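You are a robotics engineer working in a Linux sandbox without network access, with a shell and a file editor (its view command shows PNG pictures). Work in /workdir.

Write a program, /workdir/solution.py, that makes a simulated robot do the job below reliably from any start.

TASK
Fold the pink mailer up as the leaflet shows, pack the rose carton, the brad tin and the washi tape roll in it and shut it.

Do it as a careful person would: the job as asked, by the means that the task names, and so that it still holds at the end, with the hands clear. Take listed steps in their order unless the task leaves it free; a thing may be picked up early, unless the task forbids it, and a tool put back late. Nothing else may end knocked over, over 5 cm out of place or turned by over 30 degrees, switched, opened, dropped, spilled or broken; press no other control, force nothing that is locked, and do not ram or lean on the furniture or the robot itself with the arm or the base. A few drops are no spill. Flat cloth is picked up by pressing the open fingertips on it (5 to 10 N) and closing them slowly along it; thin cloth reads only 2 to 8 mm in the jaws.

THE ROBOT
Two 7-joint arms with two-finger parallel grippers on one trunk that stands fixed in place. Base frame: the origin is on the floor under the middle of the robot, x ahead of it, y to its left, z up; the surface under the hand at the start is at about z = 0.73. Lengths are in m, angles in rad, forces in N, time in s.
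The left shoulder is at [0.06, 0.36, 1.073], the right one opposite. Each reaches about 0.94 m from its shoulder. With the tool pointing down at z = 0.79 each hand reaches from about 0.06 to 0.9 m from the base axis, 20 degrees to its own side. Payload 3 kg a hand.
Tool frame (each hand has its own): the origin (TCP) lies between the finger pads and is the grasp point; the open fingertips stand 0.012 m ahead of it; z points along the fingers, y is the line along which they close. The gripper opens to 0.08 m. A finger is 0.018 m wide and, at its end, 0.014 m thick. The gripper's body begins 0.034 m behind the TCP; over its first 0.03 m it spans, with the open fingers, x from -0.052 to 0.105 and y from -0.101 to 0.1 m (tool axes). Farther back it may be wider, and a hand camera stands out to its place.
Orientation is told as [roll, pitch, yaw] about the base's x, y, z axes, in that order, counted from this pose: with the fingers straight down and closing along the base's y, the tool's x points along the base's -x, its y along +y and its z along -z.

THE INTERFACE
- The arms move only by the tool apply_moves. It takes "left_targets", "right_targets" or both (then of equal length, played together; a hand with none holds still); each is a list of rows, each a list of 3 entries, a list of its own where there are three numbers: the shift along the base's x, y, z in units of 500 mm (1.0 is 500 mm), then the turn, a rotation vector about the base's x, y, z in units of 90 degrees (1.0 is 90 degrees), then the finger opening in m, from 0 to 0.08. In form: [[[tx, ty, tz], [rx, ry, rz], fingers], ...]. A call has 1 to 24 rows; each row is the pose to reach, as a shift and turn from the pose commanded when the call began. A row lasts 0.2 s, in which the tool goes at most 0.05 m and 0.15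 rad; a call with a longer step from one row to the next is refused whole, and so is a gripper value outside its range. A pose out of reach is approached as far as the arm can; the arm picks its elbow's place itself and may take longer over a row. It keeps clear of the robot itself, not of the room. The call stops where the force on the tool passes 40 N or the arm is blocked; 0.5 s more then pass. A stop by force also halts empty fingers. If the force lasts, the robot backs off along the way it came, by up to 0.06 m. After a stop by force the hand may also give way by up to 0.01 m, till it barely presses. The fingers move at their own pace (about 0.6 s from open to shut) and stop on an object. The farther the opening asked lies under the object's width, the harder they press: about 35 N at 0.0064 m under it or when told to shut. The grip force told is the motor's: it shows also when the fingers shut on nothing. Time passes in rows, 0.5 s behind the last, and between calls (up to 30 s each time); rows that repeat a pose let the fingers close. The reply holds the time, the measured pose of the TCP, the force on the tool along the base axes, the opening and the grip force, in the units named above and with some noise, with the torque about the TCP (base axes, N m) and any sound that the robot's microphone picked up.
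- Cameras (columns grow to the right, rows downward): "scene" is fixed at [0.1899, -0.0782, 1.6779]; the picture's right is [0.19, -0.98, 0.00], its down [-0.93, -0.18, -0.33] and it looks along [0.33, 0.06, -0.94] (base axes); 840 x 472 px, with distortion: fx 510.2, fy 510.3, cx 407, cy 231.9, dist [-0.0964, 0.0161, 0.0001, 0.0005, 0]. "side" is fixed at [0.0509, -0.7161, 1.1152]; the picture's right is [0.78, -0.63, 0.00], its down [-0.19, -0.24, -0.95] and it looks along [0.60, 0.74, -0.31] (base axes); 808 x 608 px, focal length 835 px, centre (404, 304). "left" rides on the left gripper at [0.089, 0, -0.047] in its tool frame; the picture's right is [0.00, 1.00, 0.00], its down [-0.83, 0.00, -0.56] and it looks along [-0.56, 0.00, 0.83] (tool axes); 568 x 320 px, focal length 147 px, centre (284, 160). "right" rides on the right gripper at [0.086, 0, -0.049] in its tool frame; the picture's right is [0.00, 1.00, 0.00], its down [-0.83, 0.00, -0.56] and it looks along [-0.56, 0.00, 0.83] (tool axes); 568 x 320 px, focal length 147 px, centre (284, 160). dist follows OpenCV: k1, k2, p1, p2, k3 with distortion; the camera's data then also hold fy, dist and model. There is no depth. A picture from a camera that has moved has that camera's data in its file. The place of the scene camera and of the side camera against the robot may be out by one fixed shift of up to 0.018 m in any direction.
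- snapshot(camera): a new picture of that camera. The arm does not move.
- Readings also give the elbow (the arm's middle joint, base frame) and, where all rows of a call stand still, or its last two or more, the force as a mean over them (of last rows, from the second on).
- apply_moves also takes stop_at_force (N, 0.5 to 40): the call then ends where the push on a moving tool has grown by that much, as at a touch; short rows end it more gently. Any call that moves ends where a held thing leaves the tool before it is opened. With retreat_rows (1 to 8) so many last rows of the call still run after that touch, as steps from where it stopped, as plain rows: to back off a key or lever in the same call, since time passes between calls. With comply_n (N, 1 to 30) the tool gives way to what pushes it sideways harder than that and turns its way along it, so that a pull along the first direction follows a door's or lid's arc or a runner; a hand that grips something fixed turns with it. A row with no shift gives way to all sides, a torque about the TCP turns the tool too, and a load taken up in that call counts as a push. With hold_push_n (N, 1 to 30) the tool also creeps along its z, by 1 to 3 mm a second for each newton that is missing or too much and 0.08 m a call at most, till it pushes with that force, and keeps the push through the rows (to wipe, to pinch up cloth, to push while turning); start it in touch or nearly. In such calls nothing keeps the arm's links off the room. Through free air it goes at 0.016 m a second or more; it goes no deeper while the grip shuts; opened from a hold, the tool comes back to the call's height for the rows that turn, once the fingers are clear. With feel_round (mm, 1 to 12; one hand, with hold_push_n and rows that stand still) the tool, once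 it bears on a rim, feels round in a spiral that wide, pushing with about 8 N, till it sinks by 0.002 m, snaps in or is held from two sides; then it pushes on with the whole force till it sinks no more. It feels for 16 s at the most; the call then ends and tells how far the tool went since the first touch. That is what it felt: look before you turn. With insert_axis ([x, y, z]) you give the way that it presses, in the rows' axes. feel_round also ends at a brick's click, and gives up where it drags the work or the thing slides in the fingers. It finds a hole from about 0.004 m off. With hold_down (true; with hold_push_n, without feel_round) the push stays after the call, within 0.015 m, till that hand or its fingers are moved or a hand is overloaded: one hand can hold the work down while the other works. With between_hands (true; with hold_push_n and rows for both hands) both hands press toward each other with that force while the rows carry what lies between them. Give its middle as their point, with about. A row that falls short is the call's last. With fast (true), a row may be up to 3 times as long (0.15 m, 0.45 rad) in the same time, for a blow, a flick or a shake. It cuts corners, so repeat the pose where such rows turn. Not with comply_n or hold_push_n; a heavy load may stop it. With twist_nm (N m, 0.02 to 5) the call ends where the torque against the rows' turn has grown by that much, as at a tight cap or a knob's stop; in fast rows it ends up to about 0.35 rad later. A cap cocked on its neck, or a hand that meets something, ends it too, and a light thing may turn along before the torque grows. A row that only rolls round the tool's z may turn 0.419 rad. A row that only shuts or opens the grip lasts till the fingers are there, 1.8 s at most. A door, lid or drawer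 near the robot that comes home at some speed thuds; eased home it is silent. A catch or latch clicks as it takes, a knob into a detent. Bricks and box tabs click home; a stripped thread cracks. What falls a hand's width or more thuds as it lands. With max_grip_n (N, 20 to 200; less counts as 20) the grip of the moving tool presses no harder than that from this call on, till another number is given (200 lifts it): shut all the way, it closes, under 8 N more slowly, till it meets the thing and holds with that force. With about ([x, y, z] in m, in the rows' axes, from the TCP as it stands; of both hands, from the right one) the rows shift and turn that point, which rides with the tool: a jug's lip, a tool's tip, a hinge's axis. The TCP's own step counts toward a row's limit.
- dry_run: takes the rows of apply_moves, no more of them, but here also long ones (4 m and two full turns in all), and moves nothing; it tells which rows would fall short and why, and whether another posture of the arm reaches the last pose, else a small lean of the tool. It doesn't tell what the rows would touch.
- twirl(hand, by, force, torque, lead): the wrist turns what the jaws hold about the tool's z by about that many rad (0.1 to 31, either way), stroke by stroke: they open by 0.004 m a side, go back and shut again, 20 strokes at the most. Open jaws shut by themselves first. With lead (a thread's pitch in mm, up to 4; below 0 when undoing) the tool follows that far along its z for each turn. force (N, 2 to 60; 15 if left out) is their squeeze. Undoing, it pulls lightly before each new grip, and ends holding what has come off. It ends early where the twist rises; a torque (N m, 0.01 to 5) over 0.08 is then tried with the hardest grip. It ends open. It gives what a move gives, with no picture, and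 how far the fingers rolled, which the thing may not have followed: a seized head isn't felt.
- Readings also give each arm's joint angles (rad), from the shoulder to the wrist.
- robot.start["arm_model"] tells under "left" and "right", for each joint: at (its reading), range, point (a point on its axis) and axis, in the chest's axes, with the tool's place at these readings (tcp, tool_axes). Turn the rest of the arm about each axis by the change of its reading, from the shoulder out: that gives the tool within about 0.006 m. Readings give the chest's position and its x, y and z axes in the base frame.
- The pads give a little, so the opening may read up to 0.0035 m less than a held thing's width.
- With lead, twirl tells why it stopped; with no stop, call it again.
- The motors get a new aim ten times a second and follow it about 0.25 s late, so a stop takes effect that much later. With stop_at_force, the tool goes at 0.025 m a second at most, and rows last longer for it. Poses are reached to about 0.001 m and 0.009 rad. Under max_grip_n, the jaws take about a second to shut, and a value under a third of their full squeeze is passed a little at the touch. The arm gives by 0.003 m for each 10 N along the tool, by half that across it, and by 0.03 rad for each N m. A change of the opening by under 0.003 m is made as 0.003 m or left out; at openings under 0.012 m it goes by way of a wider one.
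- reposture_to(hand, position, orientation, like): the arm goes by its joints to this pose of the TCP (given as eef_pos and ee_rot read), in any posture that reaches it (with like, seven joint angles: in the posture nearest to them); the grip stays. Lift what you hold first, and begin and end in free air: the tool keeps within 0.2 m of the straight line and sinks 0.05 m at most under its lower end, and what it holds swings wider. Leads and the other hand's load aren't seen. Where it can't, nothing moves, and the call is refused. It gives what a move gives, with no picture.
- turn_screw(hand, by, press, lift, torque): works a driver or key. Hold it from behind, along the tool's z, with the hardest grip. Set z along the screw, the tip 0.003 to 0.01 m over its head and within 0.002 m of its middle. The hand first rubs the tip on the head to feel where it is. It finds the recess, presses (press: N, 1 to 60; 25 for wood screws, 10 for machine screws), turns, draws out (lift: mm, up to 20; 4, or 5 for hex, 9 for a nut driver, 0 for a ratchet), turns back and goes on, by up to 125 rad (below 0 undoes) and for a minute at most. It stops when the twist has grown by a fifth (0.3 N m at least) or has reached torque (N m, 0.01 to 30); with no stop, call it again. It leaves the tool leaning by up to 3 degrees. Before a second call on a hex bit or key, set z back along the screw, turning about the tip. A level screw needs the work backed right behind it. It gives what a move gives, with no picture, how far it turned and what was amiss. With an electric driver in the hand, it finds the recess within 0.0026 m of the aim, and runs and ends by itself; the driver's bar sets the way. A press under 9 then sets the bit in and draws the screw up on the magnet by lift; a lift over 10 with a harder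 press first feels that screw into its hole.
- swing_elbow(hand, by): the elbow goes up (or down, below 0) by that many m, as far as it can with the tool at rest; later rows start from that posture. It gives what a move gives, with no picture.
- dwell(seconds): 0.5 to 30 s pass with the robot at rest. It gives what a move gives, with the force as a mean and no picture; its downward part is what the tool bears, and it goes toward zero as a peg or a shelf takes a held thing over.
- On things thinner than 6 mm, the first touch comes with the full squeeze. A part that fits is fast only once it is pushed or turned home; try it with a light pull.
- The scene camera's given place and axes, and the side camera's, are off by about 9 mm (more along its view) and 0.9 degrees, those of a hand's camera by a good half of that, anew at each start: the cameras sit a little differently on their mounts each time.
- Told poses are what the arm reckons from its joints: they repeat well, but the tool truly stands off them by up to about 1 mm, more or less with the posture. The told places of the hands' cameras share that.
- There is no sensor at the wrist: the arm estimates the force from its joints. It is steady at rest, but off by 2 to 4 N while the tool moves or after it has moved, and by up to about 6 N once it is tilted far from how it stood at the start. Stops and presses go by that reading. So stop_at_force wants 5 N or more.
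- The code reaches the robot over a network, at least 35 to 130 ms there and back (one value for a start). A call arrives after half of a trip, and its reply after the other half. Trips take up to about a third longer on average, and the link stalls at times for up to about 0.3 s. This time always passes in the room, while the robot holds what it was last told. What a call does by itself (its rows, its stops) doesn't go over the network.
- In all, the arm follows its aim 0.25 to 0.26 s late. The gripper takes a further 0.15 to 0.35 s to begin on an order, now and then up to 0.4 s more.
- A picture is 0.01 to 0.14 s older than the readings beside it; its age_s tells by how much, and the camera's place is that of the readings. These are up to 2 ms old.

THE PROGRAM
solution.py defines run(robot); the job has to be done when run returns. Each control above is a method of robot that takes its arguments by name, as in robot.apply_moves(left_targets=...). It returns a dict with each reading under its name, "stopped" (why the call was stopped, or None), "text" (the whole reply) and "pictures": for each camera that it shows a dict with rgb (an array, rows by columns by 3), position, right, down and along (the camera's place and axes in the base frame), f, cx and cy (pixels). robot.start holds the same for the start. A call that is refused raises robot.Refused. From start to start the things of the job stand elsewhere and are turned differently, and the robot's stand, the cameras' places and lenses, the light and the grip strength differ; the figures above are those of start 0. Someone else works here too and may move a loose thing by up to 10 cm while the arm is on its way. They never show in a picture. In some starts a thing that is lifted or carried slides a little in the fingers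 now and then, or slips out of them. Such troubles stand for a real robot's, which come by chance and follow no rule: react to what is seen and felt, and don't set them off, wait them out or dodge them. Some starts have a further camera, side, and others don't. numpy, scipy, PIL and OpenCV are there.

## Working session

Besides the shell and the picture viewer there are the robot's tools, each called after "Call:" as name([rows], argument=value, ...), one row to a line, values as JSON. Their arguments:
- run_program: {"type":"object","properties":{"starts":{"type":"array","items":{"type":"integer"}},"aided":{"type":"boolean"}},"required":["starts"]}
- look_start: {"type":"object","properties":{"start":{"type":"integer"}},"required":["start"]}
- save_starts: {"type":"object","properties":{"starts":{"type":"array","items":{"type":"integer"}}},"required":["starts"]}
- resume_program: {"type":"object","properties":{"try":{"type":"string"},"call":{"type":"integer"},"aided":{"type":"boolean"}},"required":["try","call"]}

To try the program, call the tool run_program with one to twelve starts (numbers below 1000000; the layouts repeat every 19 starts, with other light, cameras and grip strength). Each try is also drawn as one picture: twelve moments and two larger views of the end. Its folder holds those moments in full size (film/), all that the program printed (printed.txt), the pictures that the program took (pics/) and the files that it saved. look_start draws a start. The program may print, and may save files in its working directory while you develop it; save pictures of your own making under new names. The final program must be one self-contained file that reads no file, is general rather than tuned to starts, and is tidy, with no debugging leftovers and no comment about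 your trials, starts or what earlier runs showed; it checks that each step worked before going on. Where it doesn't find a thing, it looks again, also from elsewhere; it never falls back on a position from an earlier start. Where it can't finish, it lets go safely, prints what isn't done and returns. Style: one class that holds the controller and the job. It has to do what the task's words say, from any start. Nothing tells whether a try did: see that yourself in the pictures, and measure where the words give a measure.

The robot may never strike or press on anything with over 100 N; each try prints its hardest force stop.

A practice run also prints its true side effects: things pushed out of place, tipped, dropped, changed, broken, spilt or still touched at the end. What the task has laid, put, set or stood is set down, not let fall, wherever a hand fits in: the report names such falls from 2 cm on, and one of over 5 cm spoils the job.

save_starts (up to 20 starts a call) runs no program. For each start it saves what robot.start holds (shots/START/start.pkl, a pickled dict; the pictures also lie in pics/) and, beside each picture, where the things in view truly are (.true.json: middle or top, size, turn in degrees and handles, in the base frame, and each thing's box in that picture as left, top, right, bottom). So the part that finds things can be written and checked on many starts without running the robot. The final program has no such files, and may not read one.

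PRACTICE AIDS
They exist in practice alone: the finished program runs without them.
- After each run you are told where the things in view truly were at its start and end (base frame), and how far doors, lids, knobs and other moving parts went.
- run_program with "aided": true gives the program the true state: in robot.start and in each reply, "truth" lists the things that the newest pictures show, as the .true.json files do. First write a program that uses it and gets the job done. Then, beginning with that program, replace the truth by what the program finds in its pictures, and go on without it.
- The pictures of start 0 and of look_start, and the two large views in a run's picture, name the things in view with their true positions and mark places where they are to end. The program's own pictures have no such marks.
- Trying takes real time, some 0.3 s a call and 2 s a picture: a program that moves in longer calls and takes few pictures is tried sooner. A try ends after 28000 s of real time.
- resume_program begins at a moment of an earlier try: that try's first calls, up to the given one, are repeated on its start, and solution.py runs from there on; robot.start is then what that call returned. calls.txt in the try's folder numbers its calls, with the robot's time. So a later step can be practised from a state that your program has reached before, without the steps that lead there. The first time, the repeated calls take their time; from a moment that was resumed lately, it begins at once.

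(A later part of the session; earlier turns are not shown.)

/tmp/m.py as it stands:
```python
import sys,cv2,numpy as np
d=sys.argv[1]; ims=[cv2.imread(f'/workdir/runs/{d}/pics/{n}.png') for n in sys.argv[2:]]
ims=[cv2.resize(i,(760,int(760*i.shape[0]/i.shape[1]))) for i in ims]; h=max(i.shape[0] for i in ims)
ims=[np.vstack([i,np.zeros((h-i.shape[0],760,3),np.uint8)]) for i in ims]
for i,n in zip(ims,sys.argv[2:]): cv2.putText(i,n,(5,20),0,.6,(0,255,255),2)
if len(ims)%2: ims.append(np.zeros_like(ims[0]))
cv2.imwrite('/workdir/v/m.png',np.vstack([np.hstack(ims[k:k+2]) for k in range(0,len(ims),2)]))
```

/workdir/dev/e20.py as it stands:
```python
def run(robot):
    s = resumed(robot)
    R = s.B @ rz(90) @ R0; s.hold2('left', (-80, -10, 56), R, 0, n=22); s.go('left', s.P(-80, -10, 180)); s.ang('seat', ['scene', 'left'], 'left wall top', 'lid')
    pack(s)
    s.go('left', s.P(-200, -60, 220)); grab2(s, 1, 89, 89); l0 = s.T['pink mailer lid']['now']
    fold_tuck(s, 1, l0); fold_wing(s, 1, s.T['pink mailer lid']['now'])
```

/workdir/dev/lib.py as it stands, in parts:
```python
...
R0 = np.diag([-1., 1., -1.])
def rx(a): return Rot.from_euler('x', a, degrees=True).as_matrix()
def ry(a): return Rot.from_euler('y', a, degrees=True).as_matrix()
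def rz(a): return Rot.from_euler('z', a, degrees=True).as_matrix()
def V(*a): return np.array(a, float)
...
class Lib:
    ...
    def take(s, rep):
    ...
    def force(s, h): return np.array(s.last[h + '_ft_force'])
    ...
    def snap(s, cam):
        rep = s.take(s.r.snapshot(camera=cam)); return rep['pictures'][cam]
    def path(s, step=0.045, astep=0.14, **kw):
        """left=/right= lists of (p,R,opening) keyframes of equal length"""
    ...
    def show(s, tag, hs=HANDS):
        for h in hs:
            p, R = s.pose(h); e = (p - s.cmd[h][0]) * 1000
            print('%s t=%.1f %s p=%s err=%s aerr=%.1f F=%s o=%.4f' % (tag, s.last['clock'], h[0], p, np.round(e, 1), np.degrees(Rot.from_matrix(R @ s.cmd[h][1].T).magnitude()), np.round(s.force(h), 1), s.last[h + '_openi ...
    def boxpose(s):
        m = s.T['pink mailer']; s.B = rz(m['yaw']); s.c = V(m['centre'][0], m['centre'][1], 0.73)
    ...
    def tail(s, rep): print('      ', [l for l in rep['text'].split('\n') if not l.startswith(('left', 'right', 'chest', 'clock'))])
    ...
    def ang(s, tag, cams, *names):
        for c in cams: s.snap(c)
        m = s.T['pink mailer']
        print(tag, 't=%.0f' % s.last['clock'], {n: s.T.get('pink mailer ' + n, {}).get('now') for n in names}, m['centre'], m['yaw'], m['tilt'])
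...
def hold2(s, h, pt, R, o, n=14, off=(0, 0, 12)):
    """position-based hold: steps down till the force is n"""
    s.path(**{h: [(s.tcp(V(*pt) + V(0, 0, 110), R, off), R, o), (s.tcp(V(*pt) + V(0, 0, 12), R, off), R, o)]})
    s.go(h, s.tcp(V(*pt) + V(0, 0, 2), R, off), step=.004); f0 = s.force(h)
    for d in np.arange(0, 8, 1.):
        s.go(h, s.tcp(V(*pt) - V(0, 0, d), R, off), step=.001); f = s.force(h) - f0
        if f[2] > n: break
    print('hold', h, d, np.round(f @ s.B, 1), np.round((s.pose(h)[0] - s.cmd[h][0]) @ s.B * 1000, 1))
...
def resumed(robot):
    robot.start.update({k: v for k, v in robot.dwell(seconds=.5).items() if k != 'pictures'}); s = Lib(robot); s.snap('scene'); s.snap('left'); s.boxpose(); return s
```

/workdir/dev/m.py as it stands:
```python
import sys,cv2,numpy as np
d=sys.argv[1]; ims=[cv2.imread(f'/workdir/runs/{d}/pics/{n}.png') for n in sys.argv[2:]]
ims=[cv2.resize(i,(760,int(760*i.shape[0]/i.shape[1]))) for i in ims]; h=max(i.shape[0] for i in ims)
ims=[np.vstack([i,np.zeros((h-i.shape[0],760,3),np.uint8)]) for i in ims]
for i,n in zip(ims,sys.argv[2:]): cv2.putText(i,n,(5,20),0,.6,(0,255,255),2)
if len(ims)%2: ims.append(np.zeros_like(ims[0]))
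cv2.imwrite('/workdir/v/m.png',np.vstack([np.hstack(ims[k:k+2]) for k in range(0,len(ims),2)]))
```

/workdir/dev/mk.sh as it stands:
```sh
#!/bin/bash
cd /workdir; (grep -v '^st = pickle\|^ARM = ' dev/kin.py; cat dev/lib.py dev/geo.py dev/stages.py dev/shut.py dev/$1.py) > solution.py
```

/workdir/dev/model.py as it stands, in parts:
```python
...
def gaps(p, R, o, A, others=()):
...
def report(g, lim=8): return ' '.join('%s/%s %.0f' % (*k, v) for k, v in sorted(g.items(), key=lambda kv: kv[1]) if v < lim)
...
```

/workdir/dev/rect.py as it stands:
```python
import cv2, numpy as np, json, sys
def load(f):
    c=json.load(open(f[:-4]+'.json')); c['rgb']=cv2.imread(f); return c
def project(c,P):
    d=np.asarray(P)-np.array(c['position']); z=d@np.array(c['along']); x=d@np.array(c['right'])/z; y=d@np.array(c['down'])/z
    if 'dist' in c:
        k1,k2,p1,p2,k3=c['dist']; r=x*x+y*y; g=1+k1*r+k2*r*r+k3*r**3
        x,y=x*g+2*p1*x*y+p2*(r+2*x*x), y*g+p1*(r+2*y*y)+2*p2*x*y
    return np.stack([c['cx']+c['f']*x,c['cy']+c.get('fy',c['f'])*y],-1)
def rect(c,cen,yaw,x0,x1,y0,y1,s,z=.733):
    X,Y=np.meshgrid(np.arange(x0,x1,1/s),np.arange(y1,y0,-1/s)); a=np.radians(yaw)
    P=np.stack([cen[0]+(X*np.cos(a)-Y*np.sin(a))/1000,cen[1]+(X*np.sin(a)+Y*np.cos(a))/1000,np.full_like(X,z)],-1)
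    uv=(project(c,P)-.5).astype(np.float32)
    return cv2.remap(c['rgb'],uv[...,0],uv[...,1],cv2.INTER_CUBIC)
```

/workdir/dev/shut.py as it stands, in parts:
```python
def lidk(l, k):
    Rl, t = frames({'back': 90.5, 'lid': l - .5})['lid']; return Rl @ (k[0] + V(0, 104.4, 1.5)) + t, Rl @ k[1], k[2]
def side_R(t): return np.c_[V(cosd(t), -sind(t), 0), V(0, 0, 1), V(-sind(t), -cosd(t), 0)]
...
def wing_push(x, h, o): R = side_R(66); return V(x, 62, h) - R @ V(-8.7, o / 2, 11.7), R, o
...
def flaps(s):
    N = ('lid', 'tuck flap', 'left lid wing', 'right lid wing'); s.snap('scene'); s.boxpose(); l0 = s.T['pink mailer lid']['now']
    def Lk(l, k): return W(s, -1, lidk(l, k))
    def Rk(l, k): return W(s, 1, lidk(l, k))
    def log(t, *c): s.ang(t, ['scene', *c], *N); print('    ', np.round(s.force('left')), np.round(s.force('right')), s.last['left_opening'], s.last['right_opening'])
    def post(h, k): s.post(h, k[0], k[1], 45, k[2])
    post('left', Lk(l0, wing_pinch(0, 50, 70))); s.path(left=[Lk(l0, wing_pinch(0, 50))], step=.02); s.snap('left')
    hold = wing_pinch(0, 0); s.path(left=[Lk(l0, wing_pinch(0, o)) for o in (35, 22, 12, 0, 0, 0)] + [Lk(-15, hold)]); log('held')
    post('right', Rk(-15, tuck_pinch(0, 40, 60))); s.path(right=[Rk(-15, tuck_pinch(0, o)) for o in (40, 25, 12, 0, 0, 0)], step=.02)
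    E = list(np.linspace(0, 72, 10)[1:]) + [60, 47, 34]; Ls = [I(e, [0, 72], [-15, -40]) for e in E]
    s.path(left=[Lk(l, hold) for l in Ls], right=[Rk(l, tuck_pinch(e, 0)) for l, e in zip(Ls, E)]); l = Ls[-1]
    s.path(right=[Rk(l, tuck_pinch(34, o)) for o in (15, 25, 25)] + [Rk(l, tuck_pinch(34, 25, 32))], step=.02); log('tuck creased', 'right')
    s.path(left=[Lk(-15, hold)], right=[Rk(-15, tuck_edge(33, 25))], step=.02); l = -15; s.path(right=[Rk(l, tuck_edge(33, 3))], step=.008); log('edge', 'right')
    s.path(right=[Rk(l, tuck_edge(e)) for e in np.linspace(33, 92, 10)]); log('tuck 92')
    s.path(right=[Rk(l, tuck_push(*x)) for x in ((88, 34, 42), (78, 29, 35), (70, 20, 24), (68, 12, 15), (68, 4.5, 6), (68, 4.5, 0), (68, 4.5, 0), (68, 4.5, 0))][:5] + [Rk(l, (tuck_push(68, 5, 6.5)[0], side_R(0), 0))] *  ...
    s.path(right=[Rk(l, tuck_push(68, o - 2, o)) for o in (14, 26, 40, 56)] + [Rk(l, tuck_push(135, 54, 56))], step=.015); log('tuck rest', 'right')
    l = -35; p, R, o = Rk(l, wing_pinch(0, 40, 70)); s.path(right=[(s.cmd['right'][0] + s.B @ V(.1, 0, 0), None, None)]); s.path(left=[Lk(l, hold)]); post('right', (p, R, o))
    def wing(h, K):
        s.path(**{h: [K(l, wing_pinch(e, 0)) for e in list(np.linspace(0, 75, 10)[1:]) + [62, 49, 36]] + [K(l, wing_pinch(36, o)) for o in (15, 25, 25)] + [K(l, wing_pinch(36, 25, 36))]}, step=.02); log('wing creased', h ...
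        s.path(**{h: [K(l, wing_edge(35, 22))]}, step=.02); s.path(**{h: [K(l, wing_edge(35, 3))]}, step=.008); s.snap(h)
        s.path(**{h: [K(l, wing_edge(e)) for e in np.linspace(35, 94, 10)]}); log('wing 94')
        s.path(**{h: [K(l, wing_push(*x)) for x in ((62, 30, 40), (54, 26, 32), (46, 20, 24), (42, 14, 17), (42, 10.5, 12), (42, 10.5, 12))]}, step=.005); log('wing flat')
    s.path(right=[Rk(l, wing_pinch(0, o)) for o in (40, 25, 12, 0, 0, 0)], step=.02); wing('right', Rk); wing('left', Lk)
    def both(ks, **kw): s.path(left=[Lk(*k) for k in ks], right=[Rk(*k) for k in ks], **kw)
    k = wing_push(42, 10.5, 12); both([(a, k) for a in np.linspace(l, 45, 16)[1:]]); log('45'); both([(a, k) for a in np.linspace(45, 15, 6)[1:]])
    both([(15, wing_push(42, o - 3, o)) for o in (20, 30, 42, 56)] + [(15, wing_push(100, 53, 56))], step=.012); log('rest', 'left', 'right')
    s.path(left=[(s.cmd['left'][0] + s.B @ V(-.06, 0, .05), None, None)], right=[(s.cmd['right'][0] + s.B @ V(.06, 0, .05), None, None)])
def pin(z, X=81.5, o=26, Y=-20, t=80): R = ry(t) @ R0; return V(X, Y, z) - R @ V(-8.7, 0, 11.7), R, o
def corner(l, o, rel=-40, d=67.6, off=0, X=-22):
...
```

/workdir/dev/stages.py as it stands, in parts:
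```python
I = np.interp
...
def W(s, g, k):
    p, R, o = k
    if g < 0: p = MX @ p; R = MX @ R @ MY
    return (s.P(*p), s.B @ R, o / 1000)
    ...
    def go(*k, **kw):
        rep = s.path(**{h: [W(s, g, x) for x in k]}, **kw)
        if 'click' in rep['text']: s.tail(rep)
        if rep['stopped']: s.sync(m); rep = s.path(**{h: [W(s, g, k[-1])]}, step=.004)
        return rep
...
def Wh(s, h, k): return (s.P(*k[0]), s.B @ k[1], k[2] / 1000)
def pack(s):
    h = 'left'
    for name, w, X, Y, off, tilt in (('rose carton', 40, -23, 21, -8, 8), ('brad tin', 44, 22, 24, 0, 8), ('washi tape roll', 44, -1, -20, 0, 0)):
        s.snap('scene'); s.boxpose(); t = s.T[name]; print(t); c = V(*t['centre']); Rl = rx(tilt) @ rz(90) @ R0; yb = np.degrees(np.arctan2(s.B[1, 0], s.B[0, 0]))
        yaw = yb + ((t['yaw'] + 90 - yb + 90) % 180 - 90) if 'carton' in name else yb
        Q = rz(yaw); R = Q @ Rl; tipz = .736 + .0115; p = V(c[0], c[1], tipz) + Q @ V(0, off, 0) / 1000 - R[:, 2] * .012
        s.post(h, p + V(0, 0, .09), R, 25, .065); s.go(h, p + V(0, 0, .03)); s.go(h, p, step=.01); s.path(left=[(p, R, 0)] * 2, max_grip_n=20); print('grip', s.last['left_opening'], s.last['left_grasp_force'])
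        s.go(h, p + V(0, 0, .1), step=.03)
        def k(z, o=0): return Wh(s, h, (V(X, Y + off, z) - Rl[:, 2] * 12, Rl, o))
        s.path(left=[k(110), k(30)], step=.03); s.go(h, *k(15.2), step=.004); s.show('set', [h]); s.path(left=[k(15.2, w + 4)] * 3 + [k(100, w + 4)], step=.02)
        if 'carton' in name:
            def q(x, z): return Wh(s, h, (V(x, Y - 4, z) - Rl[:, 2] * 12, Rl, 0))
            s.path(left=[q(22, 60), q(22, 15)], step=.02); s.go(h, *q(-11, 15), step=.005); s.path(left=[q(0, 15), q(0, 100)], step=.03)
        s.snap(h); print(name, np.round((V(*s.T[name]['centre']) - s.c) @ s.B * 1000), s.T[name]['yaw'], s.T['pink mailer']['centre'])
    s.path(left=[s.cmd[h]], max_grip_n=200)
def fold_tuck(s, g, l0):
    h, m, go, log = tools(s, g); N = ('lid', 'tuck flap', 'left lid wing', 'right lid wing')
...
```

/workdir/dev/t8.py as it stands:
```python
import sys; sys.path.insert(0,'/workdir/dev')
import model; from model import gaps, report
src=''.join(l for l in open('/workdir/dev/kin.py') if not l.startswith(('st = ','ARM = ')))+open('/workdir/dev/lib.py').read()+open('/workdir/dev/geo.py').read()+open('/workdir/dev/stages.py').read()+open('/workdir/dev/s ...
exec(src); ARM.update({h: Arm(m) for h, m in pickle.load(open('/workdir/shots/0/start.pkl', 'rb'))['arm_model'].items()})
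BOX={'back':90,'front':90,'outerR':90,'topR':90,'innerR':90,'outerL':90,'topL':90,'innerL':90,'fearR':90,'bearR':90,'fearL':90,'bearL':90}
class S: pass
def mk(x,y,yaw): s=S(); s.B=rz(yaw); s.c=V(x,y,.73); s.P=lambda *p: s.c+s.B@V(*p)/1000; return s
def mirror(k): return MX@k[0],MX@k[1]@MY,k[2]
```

```bash
cd /workdir; python3 - <<'E'
s=open('dev/shut.py').read()
i=s.index('def pin(')
s=s[:i]+'''def pin(z, X=79, o=22, Y=-25, t=78): R = ry(t) @ R0; return V(X, Y, z) - R @ V(-8.7, 0, 11.7), R, o
def corner(l, o, rel=-48, d=48, off=0, X=-25):
    R = rx(rel) @ side_R(0); return lidk(l, (V(X, d, -1.5 - off) - R @ V(0, -o / 2, 12), R, o))
def shut(s):
    N = ('lid', 'tuck flap', 'left lid wing', 'right lid wing'); s.snap('scene'); s.boxpose(); l0 = s.T['pink mailer lid']['now']
    def log(t, *c): s.ang(t, ['scene', *c], *N); print('    ', np.round(s.force('left')), np.round(s.force('right')), s.last['right_eef_pos'][2])
    def L(*k, **kw):
        if s.path(left=[W(s, -1, x) for x in k], **kw)['stopped']: raise SystemError('stop')
    def Rr(*k, **kw):
        rep = s.path(right=[W(s, 1, x) for x in k], **kw)
        if 'heard' in rep['text']: s.tail(rep)
        if rep['stopped']: log('stopped', 'left', 'right'); raise SystemError('stop')
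    k = corner; s.go('right', s.cmd['right'][0] + V(0, 0, .1))
    p, Q, o = W(s, 1, k(l0, 80, -35, d=150, off=12)); s.post('right', p, Q, 45, o); log('over')
    p, Q, o = W(s, -1, pin(110, 140)); s.post('left', p, Q, 40, o)
    L(pin(72), step=.03); s.snap('left'); L(pin(58), step=.005); f0 = s.force('left')
    for d in range(0, 9):
        L(pin(56 - d)); f = s.force('left') - f0
        if f[2] > 11: break
    log('pin %d' % d, 'left'); s.take(s.r.dwell(seconds=8)); log('waited', 'left')
    Rr(k(l0, 80, -35, 60, off=8), step=.02); log('on', 'right')
    def k1(l): return k(l, I(l, [0, 52], [80, 72]), I(l, [0, 30], [-35, -48]), I(l, [0, 30], [60, 48]))
    Rr(*[k1(l) for l in np.linspace(l0, 30, 6)]); log('30', 'left'); Rr(*[k1(l) for l in np.linspace(30, 52, 6)]); log('52', 'right', 'left')
    Rr(k(52, 64), k(53, 58), k(54, 53), k(55, 53)); log('tucked', 'left'); Rr(*[k(l, 53) for l in np.linspace(55, 66, 6)[1:]]); log('66', 'left')
    Rr(k(66, 62, -52), k(66, 70, -58), k(67, 70, -66)); log('open', 'left')
    L(pin(58), step=.004); L(pin(62, 110), step=.01); log('unpinned', 'left')
    Rr(*[k(l, I(l, [67, 84], [70, 66]), -l, I(l, [69, 85], [48, 70])) for l in np.linspace(67, 84, 7)[1:]]); log('84', 'left'); f0 = s.force('right')
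    for d in range(-4, 16, 2):
        p, Q, o = k(88, 66, -88, 70); Rr((p - V(0, 0, d), Q, o)); f = s.force('right') - f0; s.ang('%d %s' % (d, np.round(f)), ['left'], *N)
        if f[2] > 22: break
    log('pressed'); Rr((p + V(0, 0, 10), Q, o), step=.004); Rr((p + V(0, 0, 120), Q, o)); L(pin(130, 160)); log('end', 'left', 'right')
    s.take(s.r.dwell(seconds=20)); log('later', 'left', 'right')
'''
open('dev/shut.py','w').write(s)
E
cat > /tmp/a.py <<'E'
exec(open('/workdir/dev/t8.py').read())
s=mk(.483,-.07,-89); k=corner
P=mirror(pin(56))
for l,e,K in ((4,93,k(4,80,-35,150,12)),(4,93,k(4,80,-35,100,10)),(4,93,k(4,80,-35,60,8)),(30,93,k(30,75)),(52,93,k(52,72)),(55,113,k(55,53)),(66,113,k(66,53)),(66,102,k(66,62,-52)),(67,102,k(67,70,-66)),(75,98,k(75,68,-75,56)),(88,92,k(88,66,-88,70))):
    A=dict(BOX,lid=l,tuck=e,wingL=95,wingR=102)
    print(l,'pin',report({a:b for a,b in gaps(*P,A,[K]).items() if a[1] in('lid','tuck','wingL','hand','table')},15),'| R',report(gaps(*K,A)))
E
python3 /tmp/a.py; dev/mk.sh e26
```

```text
4 pin  | R 
4 pin  | R 
4 pin  | R f-/lid 8
30 pin f-/wingL 5 | R f-/lid -0 f+/tuck 6
52 pin f-/wingL 3 f+/wingL 5 f+/tuck 13 | R f-/lid -0 f+/tuck 3
55 pin f-/wingL 3 f+/wingL 5 f+/tuck 9 f-/lid 13 | R f-/lid -0 f+/tuck 1
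66 pin f-/wingL 2 f+/wingL 3 f-/lid 3 f+/tuck 5 | R f-/lid -0 f+/front 0 f+/tuck 1
66 pin f-/wingL 2 f+/wingL 3 f-/lid 3 f+/tuck 5 | R f-/lid -0 f+/tuck 4 f+/front 5
67 pin f-/wingL 2 f-/lid 3 f+/wingL 3 f+/tuck 5 | R f-/lid -0
75 pin f-/lid 2 f-/wingL 2 f+/wingL 2 f+/lid 4 f+/tuck 5 | R f-/lid -0
88 pin f+/lid 5 f+/wingL 5 f-/wingL 5 f-/lid 5 f+/tuck 8 | R f-/lid 0
```

Call:
resume_program(try="042_start13", call=474, aided=true)

```text
start 13: the program ran to its end; ended at 656 s after 70 calls; force stops 0; side effects: none; picture: runs/044_start13/film.png
truly, at the start (base frame, m): pink mailer middle [0.475, -0.059, 0.731], turned -173.0 degrees; rose carton middle [0.489, 0.405, 0.746], turned -5.0 degrees; pink mailer inside top [0.476, -0.063, 0.733], turned -173.0 degrees; brad tin middle [0.471, 0.317, 0.746], turned -11.0 degrees; washi tape roll middle [0.454, 0.229, 0.746], turned -11.0 degrees; small project board middle [0.471, 0.317, 0.733], turned -11.0 degrees; pink mailer right outer wall middle [0.366, -0.072, 0.731], turned to -0.0 degrees (shut 90.0, open 0.0); pink mailer right front ear middle [0.365, 0.005, 0.731], turned to -0.0 degrees (shut 90.0, open 0.0); pink mailer right wall top middle [0.336, -0.076, 0.731], turned to -0.0 degrees (shut 90.0, open 0.0); pink mailer front wall middle [0.466, 0.018, 0.731], turned to 0.0 degrees (shut 90.0, open 0.0); pink mailer right back ear middle [0.383, -0.147, 0.731], turned to 0.0 degrees (shut 90.0, open 0.0); pink mailer right inner wall middle [0.307, -0.079, 0.731], turned to -0.0 degrees (shut 90.0, open 0.0); pink mailer back wall middle [0.484, -0.137, 0.731], turned to -0.0 degrees (shut 90.0, open 0.0); pink mailer left outer wall middle [0.584, -0.046, 0.731], turned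 to -0.0 degrees (shut 90.0, open 0.0); pink mailer left front ear middle [0.568, 0.029, 0.731], turned to -0.0 degrees (shut 90.0, open 0.0); pink mailer right lid wing middle [0.403, -0.224, 0.731], turned to 0.0 degrees (shut 90.0, open 0.0)
truly, at the end (base frame, m): pink mailer middle [0.456, -0.07, 0.732], turned -88.0 degrees; pink mailer tuck flap middle [0.418, -0.072, 0.832], turned to 93.5 degrees (shut 90.0, open 0.0); pink mailer lid middle [0.469, -0.07, 0.818], turned to 47.4 degrees (shut 90.0, open 0.0); pink mailer left lid wing middle [0.454, 0.0, 0.804], turned to 94.8 degrees (shut 90.0, open 0.0); pink mailer left wall top middle [0.454, 0.01, 0.784], turned to 94.9 degrees (shut 90.0, open 0.0); pink mailer left outer wall middle [0.454, 0.013, 0.758], turned to 89.5 degrees (shut 90.0, open 0.0); pink mailer left inner wall middle [0.454, 0.006, 0.758], turned to 84.3 degrees (shut 90.0, open 0.0); pink mailer right lid wing middle [0.458, -0.138, 0.804], turned to 102.1 degrees (shut 90.0, open 0.0); pink mailer front wall middle [0.405, -0.072, 0.758], turned to 89.5 degrees (shut 90.0, open 0.0); pink mailer right wall top middle [0.459, -0.151, 0.785], turned to 89.4 degrees (shut 90.0, open 0.0); pink mailer back wall middle [0.507, -0.069, 0.758], turned to 91.2 degrees (shut 90.0, open 0.0); pink mailer right inner wall middle [0.458, -0.147, 0.759], turned to 89.8 degrees (shut 90.0, open 0.0); pink mailer right outer wall middle [0.459, -0.154, 0.758], turned to 89.5 degrees (shut 90.0, open 0.0); small project board middle [0.471, 0.317, 0.733], turned -11.0 degrees; mailer leaflet middle [0.783, 0.032, 0.863], turned -87.0 degrees
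truly, parts that move: pink mailer right outer wall turns from 90 (shut) to 0 (open) degrees: -0 at the start, -0 to 89.5 on the way, 89.5 at the end; pink mailer right front ear turns from 90 (shut) to 0 (open) degrees: -0 at the start, -0 to 89.4 on the way, 89.4 at the end; pink mailer right wall top turns from 90 (shut) to 0 (open) degrees: -0 at the start, -0 to 89.4 on the way, 89.4 at the end; pink mailer front wall turns from 90 (shut) to 0 (open) degrees: 0 at the start, 0 to 89.5 on the way, 89.5 at the end; pink mailer right back ear turns from 90 (shut) to 0 (open) degrees: 0 at the start, 0 to 0 on the way, 0 at the end; pink mailer right inner wall turns from 90 (shut) to 0 (open) degrees: -0 at the start, -0 to 89.8 on the way, 89.8 at the end; pink mailer back wall turns from 90 (shut) to 0 (open) degrees: -0 at the start, -0 to 91.5 on the way, 91.2 at the end; pink mailer left outer wall turns from 90 (shut) to 0 (open) degrees: -0 at the start, -0 to 89.5 on the way, 89.5 at the end
102.3} [0.483, -0.07, 0.732] -90.0 0
     [ 2. -1. 12.] [ 2.  1. -1.] 0.8755
30 t=612 {'lid': 27.4, 'tuck flap': 93.4, 'left lid wing': 94.9, 'right lid wing': 102.2} [0.483, -0.07, 0.731] -90.0 0
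     [ 2. -0.  9.] [ 2. -1.  2.] 0.8504
52 t=615 {'lid': 48.9, 'tuck flap': 93.4, 'left lid wing': 94.9, 'right lid wing': 102.2} [0.48, -0.07, 0.731] -91.0 0
     [ 2.  0. 10.] [2. 1. 4.] 0.8252
tucked t=617 {'lid': 51.0, 'tuck flap': 117.1, 'left lid wing': 94.9, 'right lid wing': 102.2} [0.479, -0.071, 0.731] -91.0 0
     [ 1.  1. 10.] [1. 1. 3.] 0.8227
66 t=619 {'lid': 63.3, 'tuck flap': 117.1, 'left lid wing': 94.9, 'right lid wing': 102.2} [0.479, -0.071, 0.731] -91.0 0
     [ 1.  0. 10.] [-1.  1.  5.] 0.8095
open t=620 {'lid': 63.9, 'tuck flap': 104.1, 'left lid wing': 95.0, 'right lid wing': 102.1} [0.479, -0.071, 0.731] -91.0 0
     [ 1.  2. 10.] [ 1. -2.  4.] 0.8166
unpinned t=623 {'lid': 63.9, 'tuck flap': 104.1, 'left lid wing': 94.9, 'right lid wing': 102.1} [0.479, -0.07, 0.731] -92.0 0
     [ 0.  4. -1.] [ 0. -1.  4.] 0.8165
84 t=625 {'lid': 79.1, 'tuck flap': 98.7, 'left lid wing': 94.8, 'right lid wing': 102.1} [0.46, -0.071, 0.731] -90.0 0
     [ 0.  4. -1.] [ 3. -1.  2.] 0.8058
-4 [-0.  1.  3.] t=626 {'lid': 79.7, 'tuck flap': 98.3, 'left lid wing': 94.8, 'right lid wing': 102.1} [0.459, -0.071, 0.731] -90.0 0
-2 [-0. -1.  6.] t=627 {'lid': 79.7, 'tuck flap': 98.3, 'left lid wing': 94.8, 'right lid wing': 102.1} [0.459, -0.071, 0.731] -90.0 0
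0 [-2. -2. 12.] t=628 {'lid': 79.7, 'tuck flap': 98.3, 'left lid wing': 94.8, 'right lid wing': 102.1} [0.459, -0.071, 0.731] -90.0 0
2 [-2. -4. 15.] t=629 {'lid': 79.7, 'tuck flap': 98.3, 'left lid wing': 94.8, 'right lid wing': 102.1} [0.459, -0.071, 0.731] -90.0 0
4 [-4. -4. 20.] t=630 {'lid': 79.7, 'tuck flap': 98.3, 'left lid wing': 94.8, 'right lid wing': 102.1} [0.459, -0.071, 0.731] -90.0 0
6 [-5. -5. 26.] t=631 {'lid': 79.9, 'tuck flap': 98.1, 'left lid wing': 94.8, 'right lid wing': 102.1} [0.459, -0.071, 0.731] -90.0 0
pressed t=631 {'lid': 79.9, 'tuck flap': 98.1, 'left lid wing': 94.8, 'right lid wing': 102.1} [0.459, -0.071, 0.731] -90.0 0
     [-0.  3. -1.] [-2. -6. 29.] 0.804
end t=635 {'lid': 47.4, 'tuck flap': 93.5, 'left lid wing': 94.8, 'right lid wing': 102.1} [0.456, -0.07, 0.732] -88.0 0
     [-1.  0.  0.] [-0.  0. -2.] 0.92
later t=656 {'lid': 47.4, 'tuck flap': 93.5, 'left lid wing': 94.8, 'right lid wing': 102.1} [0.456, -0.07, 0.732] -88.0 0
     [-2.  1.  1.] [-0.  1. -1.] 0.92
```

```bash
cd /workdir
head -12 runs/044_start13/printed.txt | cut -c1-170; ls runs/044_start13/pics | grep left.png | tr '\n' ' '; python3 - <<'E'
import sys; sys.path.insert(0,'/workdir/dev')
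from rect import *
import glob
fs=sorted(glob.glob('/workdir/runs/044_start13/pics/*left.png'))
c=load(fs[1]); a=rect(c,(.483,-.07),-90,-100,100,-70,70,4,z=.753)
c=load(fs[2]); b=rect(c,(.483,-.07),-90,-100,100,-70,70,4,z=.753)
for im in (a,b):
    for x in range(-80,81,20): cv2.line(im,((x+100)*4,0),((x+100)*4,560),(0,255,255),1)
    for y in range(-60,61,20): cv2.line(im,(0,(70-y)*4),(800,(70-y)*4),(0,255,255),1)
cv2.imwrite('/workdir/v/m.png',np.hstack([a,b]))
E
```

```text
post right [-0.46  0.83  1.23  1.77 -0.4   1.5  -0.66] [-0.45  0.8   1.2   1.78 -0.37  1.48 -0.69] err 0.0006  t=588
over t=589 {'lid': 4.4, 'tuck flap': 93.4, 'left lid wing': 95.0, 'right lid wing': 102.3} [0.483, -0.07, 0.731] -89.0 0
     [ 2.  2. -2.] [-0.  0.  0.] 0.9657
post left [-0.8   0.81  1.04  2.46  1.45  0.69  0.23] [-0.79  0.79  1.02  2.46  1.45  0.71  0.23] err 0.0007  t=593
pin 2 t=600 {'lid': 4.4, 'tuck flap': 93.4, 'left lid wing': 94.9, 'right lid wing': 102.3} [0.483, -0.07, 0.731] -89.0 0
     [ 2. -1. 12.] [ 1. -1. -1.] 0.9657
waited t=608 {'lid': 4.4, 'tuck flap': 93.4, 'left lid wing': 94.9, 'right lid wing': 102.3} [0.483, -0.07, 0.731] -90.0 0
     [ 2. -1. 12.] [ 1. -1. -1.] 0.9657
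on t=610 {'lid': 4.4, 'tuck flap': 93.4, 'left lid wing': 94.9, 'right lid wing': 102.3} [0.483, -0.07, 0.732] -90.0 0
     [ 2. -1. 12.] [ 2.  1. -1.] 0.8755
30 t=612 {'lid': 27.4, 'tuck flap': 93.4, 'left lid wing': 94.9, 'right lid wing': 102.2} [0.483, -0.07, 0.731] -90.0 0
     [ 2. -0.  9.] [ 2. -1.  2.] 0.8504
537_left.png 546_left.png 552_left.png 555_left.png 561_left.png 565_left.png 568_left.png 571_left.png 574_left.png 578_left.png 581_left.png 583_left.png 585_left.png 587_left.png 589_left.png 591_left.png 593_left.png 599_left.png 603_left.png 
```

View /workdir/v/m.png

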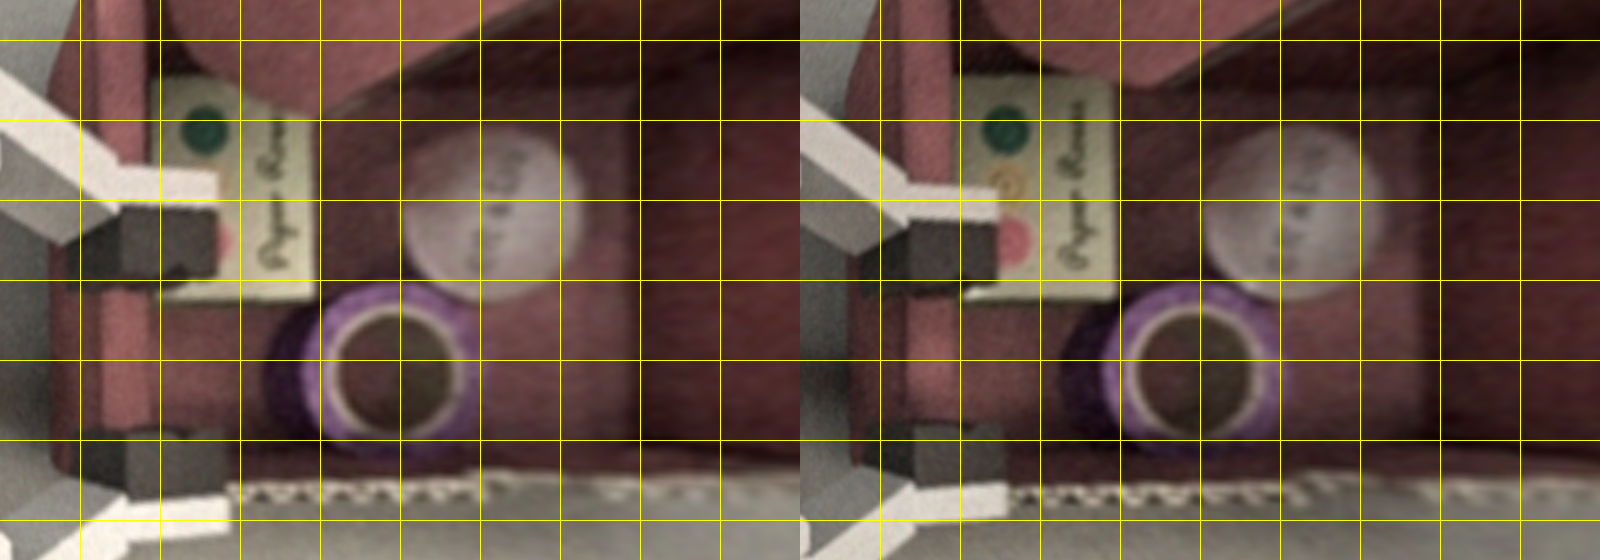

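```bash
cd /workdir; python3 dev/m.py 044_start13 571_left 574_left 581_left 593_left 599_left 600_right; grep -n "" runs/044_start13/calls.txt | sed -n '505,545p' | cut -d: -f2 | tr '\n' ';'
```

```text
505 615.2 s snapshot;506 617.1 s apply_moves;507 617.2 s snapshot;508 617.4 s snapshot;509 619.1 s apply_moves;510 619.2 s snapshot;511 619.3 s snapshot;512 620.5 s apply_moves;513 620.6 s snapshot;514 620.7 s snapshot;515 621.7 s apply_moves;516 623.1 s apply_moves;517 623.2 s snapshot;518 623.3 s snapshot;519 625.1 s apply_moves;520 625.2 s snapshot;521 625.4 s snapshot;522 626.2 s apply_moves;523 626.3 s snapshot;524 627.1 s apply_moves;525 627.2 s snapshot;526 628.0 s apply_moves;527 628.1 s snapshot;528 628.9 s apply_moves;529 629.0 s snapshot;530 629.8 s apply_moves;531 630.0 s snapshot;532 630.8 s apply_moves;533 631.0 s snapshot;534 631.1 s snapshot;535 632.7 s apply_moves;536 633.9 s apply_moves;537 634.9 s apply_moves;538 635.0 s snapshot;539 635.1 s snapshot;540 635.2 s snapshot;541 655.9 s dwell;542 656.0 s snapshot;543 656.1 s snapshot;544 656.2 s snapshot;
```

View /workdir/v/m.png

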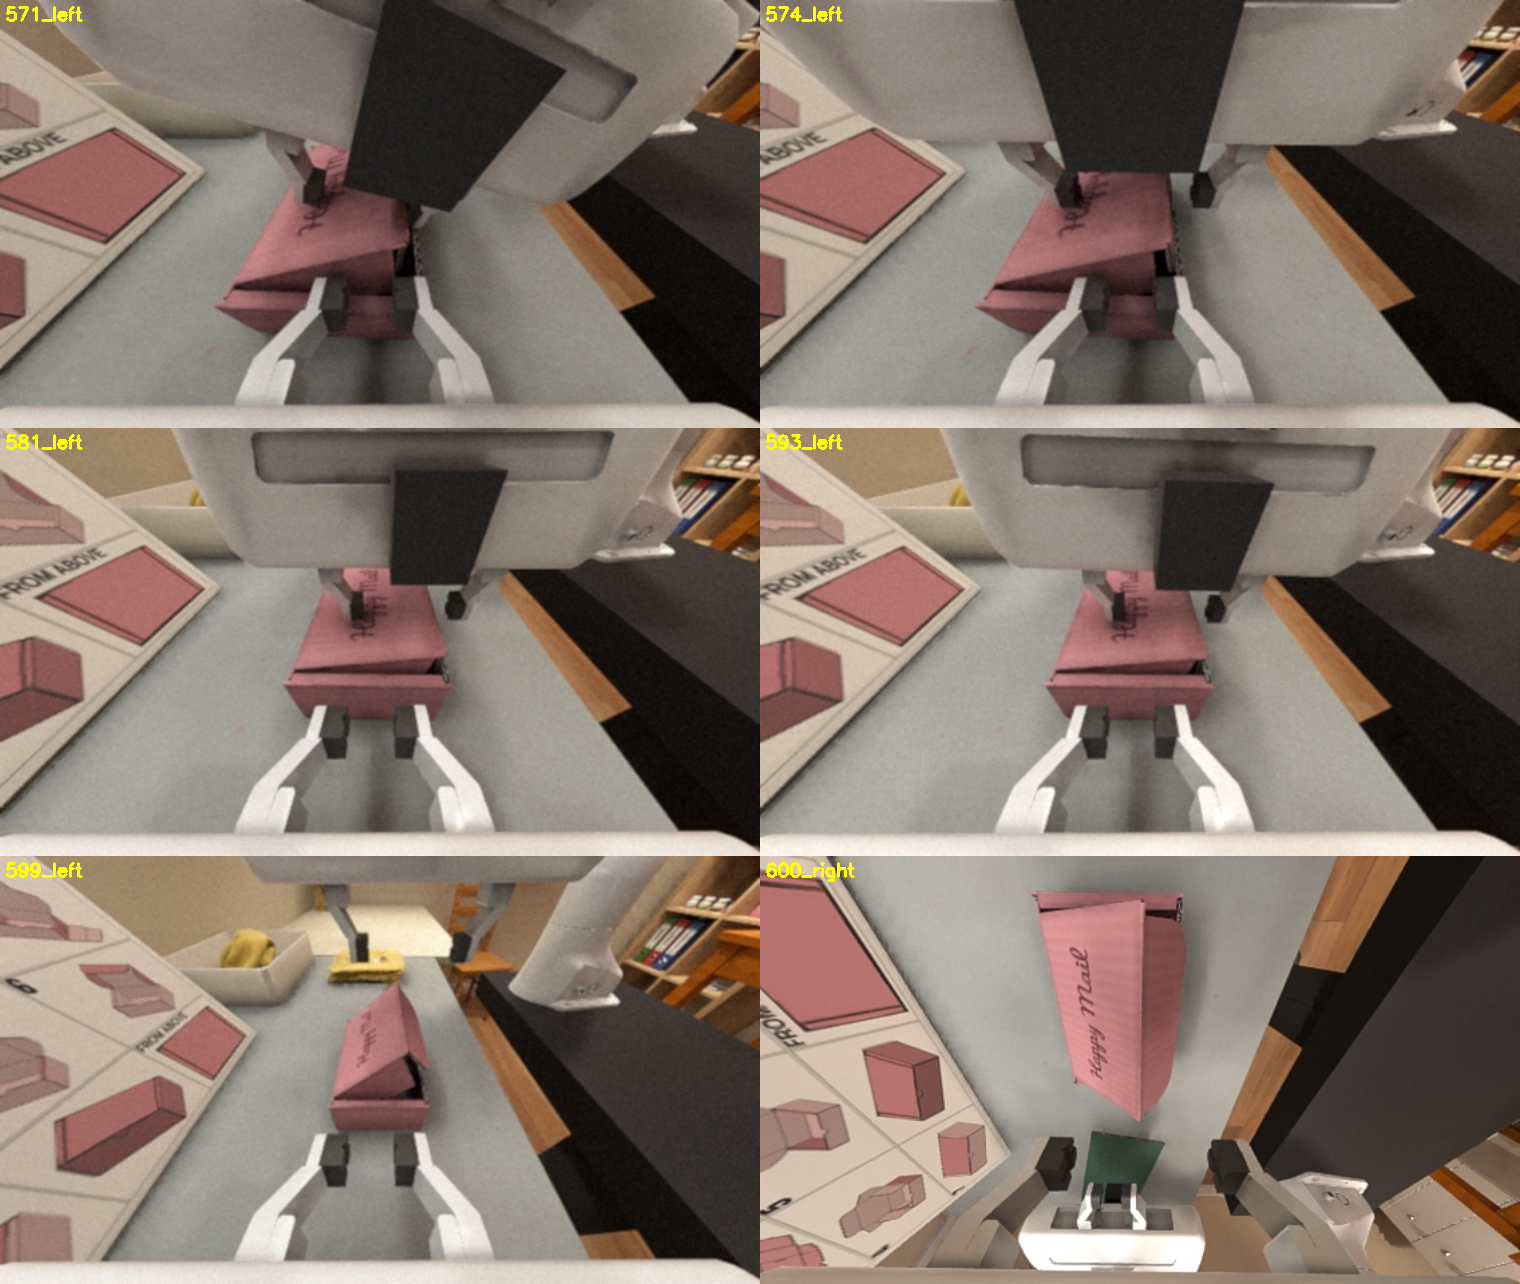

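```bash
cd /workdir
python3 - <<'E'
s=open('dev/shut.py').read()
a=s.index("    k = wing_push(42, 10.5, 12); both("); b=s.index("    s.path(left=[(s.cmd['left'][0] + s.B @ V(-.06")
s=s[:a]+"    both([(l, wing_push(42, o - 3, o)) for o in (20, 30, 42, 56)] + [(l, wing_push(100, 53, 56))], step=.012); log('rest', 'left', 'right')\n"+s[b:]
s=s.replace("k(l0, 80, -35, d=150, off=12)","k(l0, 80, -5, d=150, off=12)").replace("Rr(k(l0, 80, -35, 60, off=8), step=.02)","Rr(k(l0, 80, -5, 66, off=8), step=.02)")
s=s.replace("I(l, [0, 30], [-35, -48]), I(l, [0, 30], [60, 48]))","I(l, [-30, 0, 30], [-5, -32, -48]), I(l, [-30, 0, 30], [66, 60, 48]))").replace("np.linspace(l0, 30, 6)","np.linspace(l0, 30, 12)")
a=s.index("    Rr(k(66, 62, -52)"); b=s.index("    log('pressed')")
s=s[:a]+'''    Rr(k(67, 62, -52), k(68, 68, -62), k(70, 68, -80)); log('open', 'left')
    L(pin(58), step=.004); L(pin(62, 110), step=.01); log('unpinned', 'left')
    Rr(k(73, 66, -96), k(76, 50, -98), k(80, 34, -96), k(84, 34, -93)); log('84', 'left'); f0 = s.force('right')
    for d in range(-4, 16, 2):
        p, Q, o = k(90, 34, -90); Rr((p - V(0, 0, d), Q, o)); f = s.force('right') - f0; s.ang('%d %s' % (d, np.round(f)), ['left'], *N)
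        if f[2] > 22: break
'''+s[b:]
s+='''def pack(s):
    h = 'left'
    for name, w, a, b, off, tilt in (('rose carton', 40, (-21, 14), (-23, 20), -8, 8), ('brad tin', 44, (22, 16), (23, 26), -3, 8), ('washi tape roll', 44, (4, -23), (5, -14), -5, 0)):
        s.snap('scene'); s.boxpose(); t = s.T[name]; c = V(*t['centre']); Rl = rx(tilt) @ rz(90) @ R0; yb = np.degrees(np.arctan2(s.B[1, 0], s.B[0, 0]))
        yaw = yb + ((t['yaw'] + 90 - yb + 90) % 180 - 90) if 'carton' in name else yb
        Q = rz(yaw); R = Q @ Rl; tipz = .736 + .0115; p = V(c[0], c[1], tipz) + Q @ V(0, off, 0) / 1000 - R[:, 2] * .012
        s.post(h, p + V(0, 0, .09), R, 25, .065); s.go(h, p + V(0, 0, .03)); s.go(h, p, step=.01); s.path(left=[(p, R, 0)] * 2, max_grip_n=20); print('grip', s.last['left_opening'], s.last['left_grasp_force'])
        s.go(h, p + V(0, 0, .1), step=.03)
        def k(c, z, o=0): return Wh(s, h, (V(c[0], c[1] + off, z) - Rl[:, 2] * 12, Rl, o))
        s.path(left=[k(a, 110), k(a, 30)], step=.03); s.path(left=[k(a, 17), k(b, 16.5), k(b, 15.2)], step=.004); s.show('set', [h]); s.path(left=[k(b, 15.2, w + 4)] * 3 + [k(b, 100, w + 4)], step=.02)
        if 'carton' in name:
            def q(x, z): return Wh(s, h, (V(x, b[1] - 2, z) - Rl[:, 2] * 12, Rl, 0))
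            s.path(left=[q(22, 60), q(22, 15)], step=.02); s.go(h, *q(-4.5, 15), step=.005); s.path(left=[q(6, 15), q(6, 100)], step=.03)
        s.snap(h); print(name, [np.round((V(*s.T[n]['centre']) - s.c) @ s.B * 1000) for n in ('rose carton', 'brad tin', 'washi tape roll')], s.T[name]['yaw'], s.T['pink mailer']['centre'])
    s.path(left=[s.cmd[h]], max_grip_n=200); s.go(h, s.P(-220, 0, 200))
'''
open('dev/shut.py','w').write(s)
open('dev/e27.py','w').write('def run(robot):\n    s = resumed(robot); pack(s); flaps(s); shut(s)\n')
E
cat dev/e20.py; dev/mk.sh e27
```

```text
def run(robot):
    s = resumed(robot)
    R = s.B @ rz(90) @ R0; s.hold2('left', (-80, -10, 56), R, 0, n=22); s.go('left', s.P(-80, -10, 180)); s.ang('seat', ['scene', 'left'], 'left wall top', 'lid')
    pack(s)
    s.go('left', s.P(-200, -60, 220)); grab2(s, 1, 89, 89); l0 = s.T['pink mailer lid']['now']
    fold_tuck(s, 1, l0); fold_wing(s, 1, s.T['pink mailer lid']['now'])
```

```bash
cd /workdir; cat > dev/e27.py <<'E'
def run(robot):
    s = resumed(robot)
    R = s.B @ rz(90) @ R0; s.hold2('left', (-78, -10, 56), R, 0, n=20); s.go('left', s.P(-80, -10, 180)); s.ang('seat', ['scene', 'left'], 'left wall top', 'lid')
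    pack(s); flaps(s); shut(s)
E
dev/mk.sh e27
```

```text
(no output)
```

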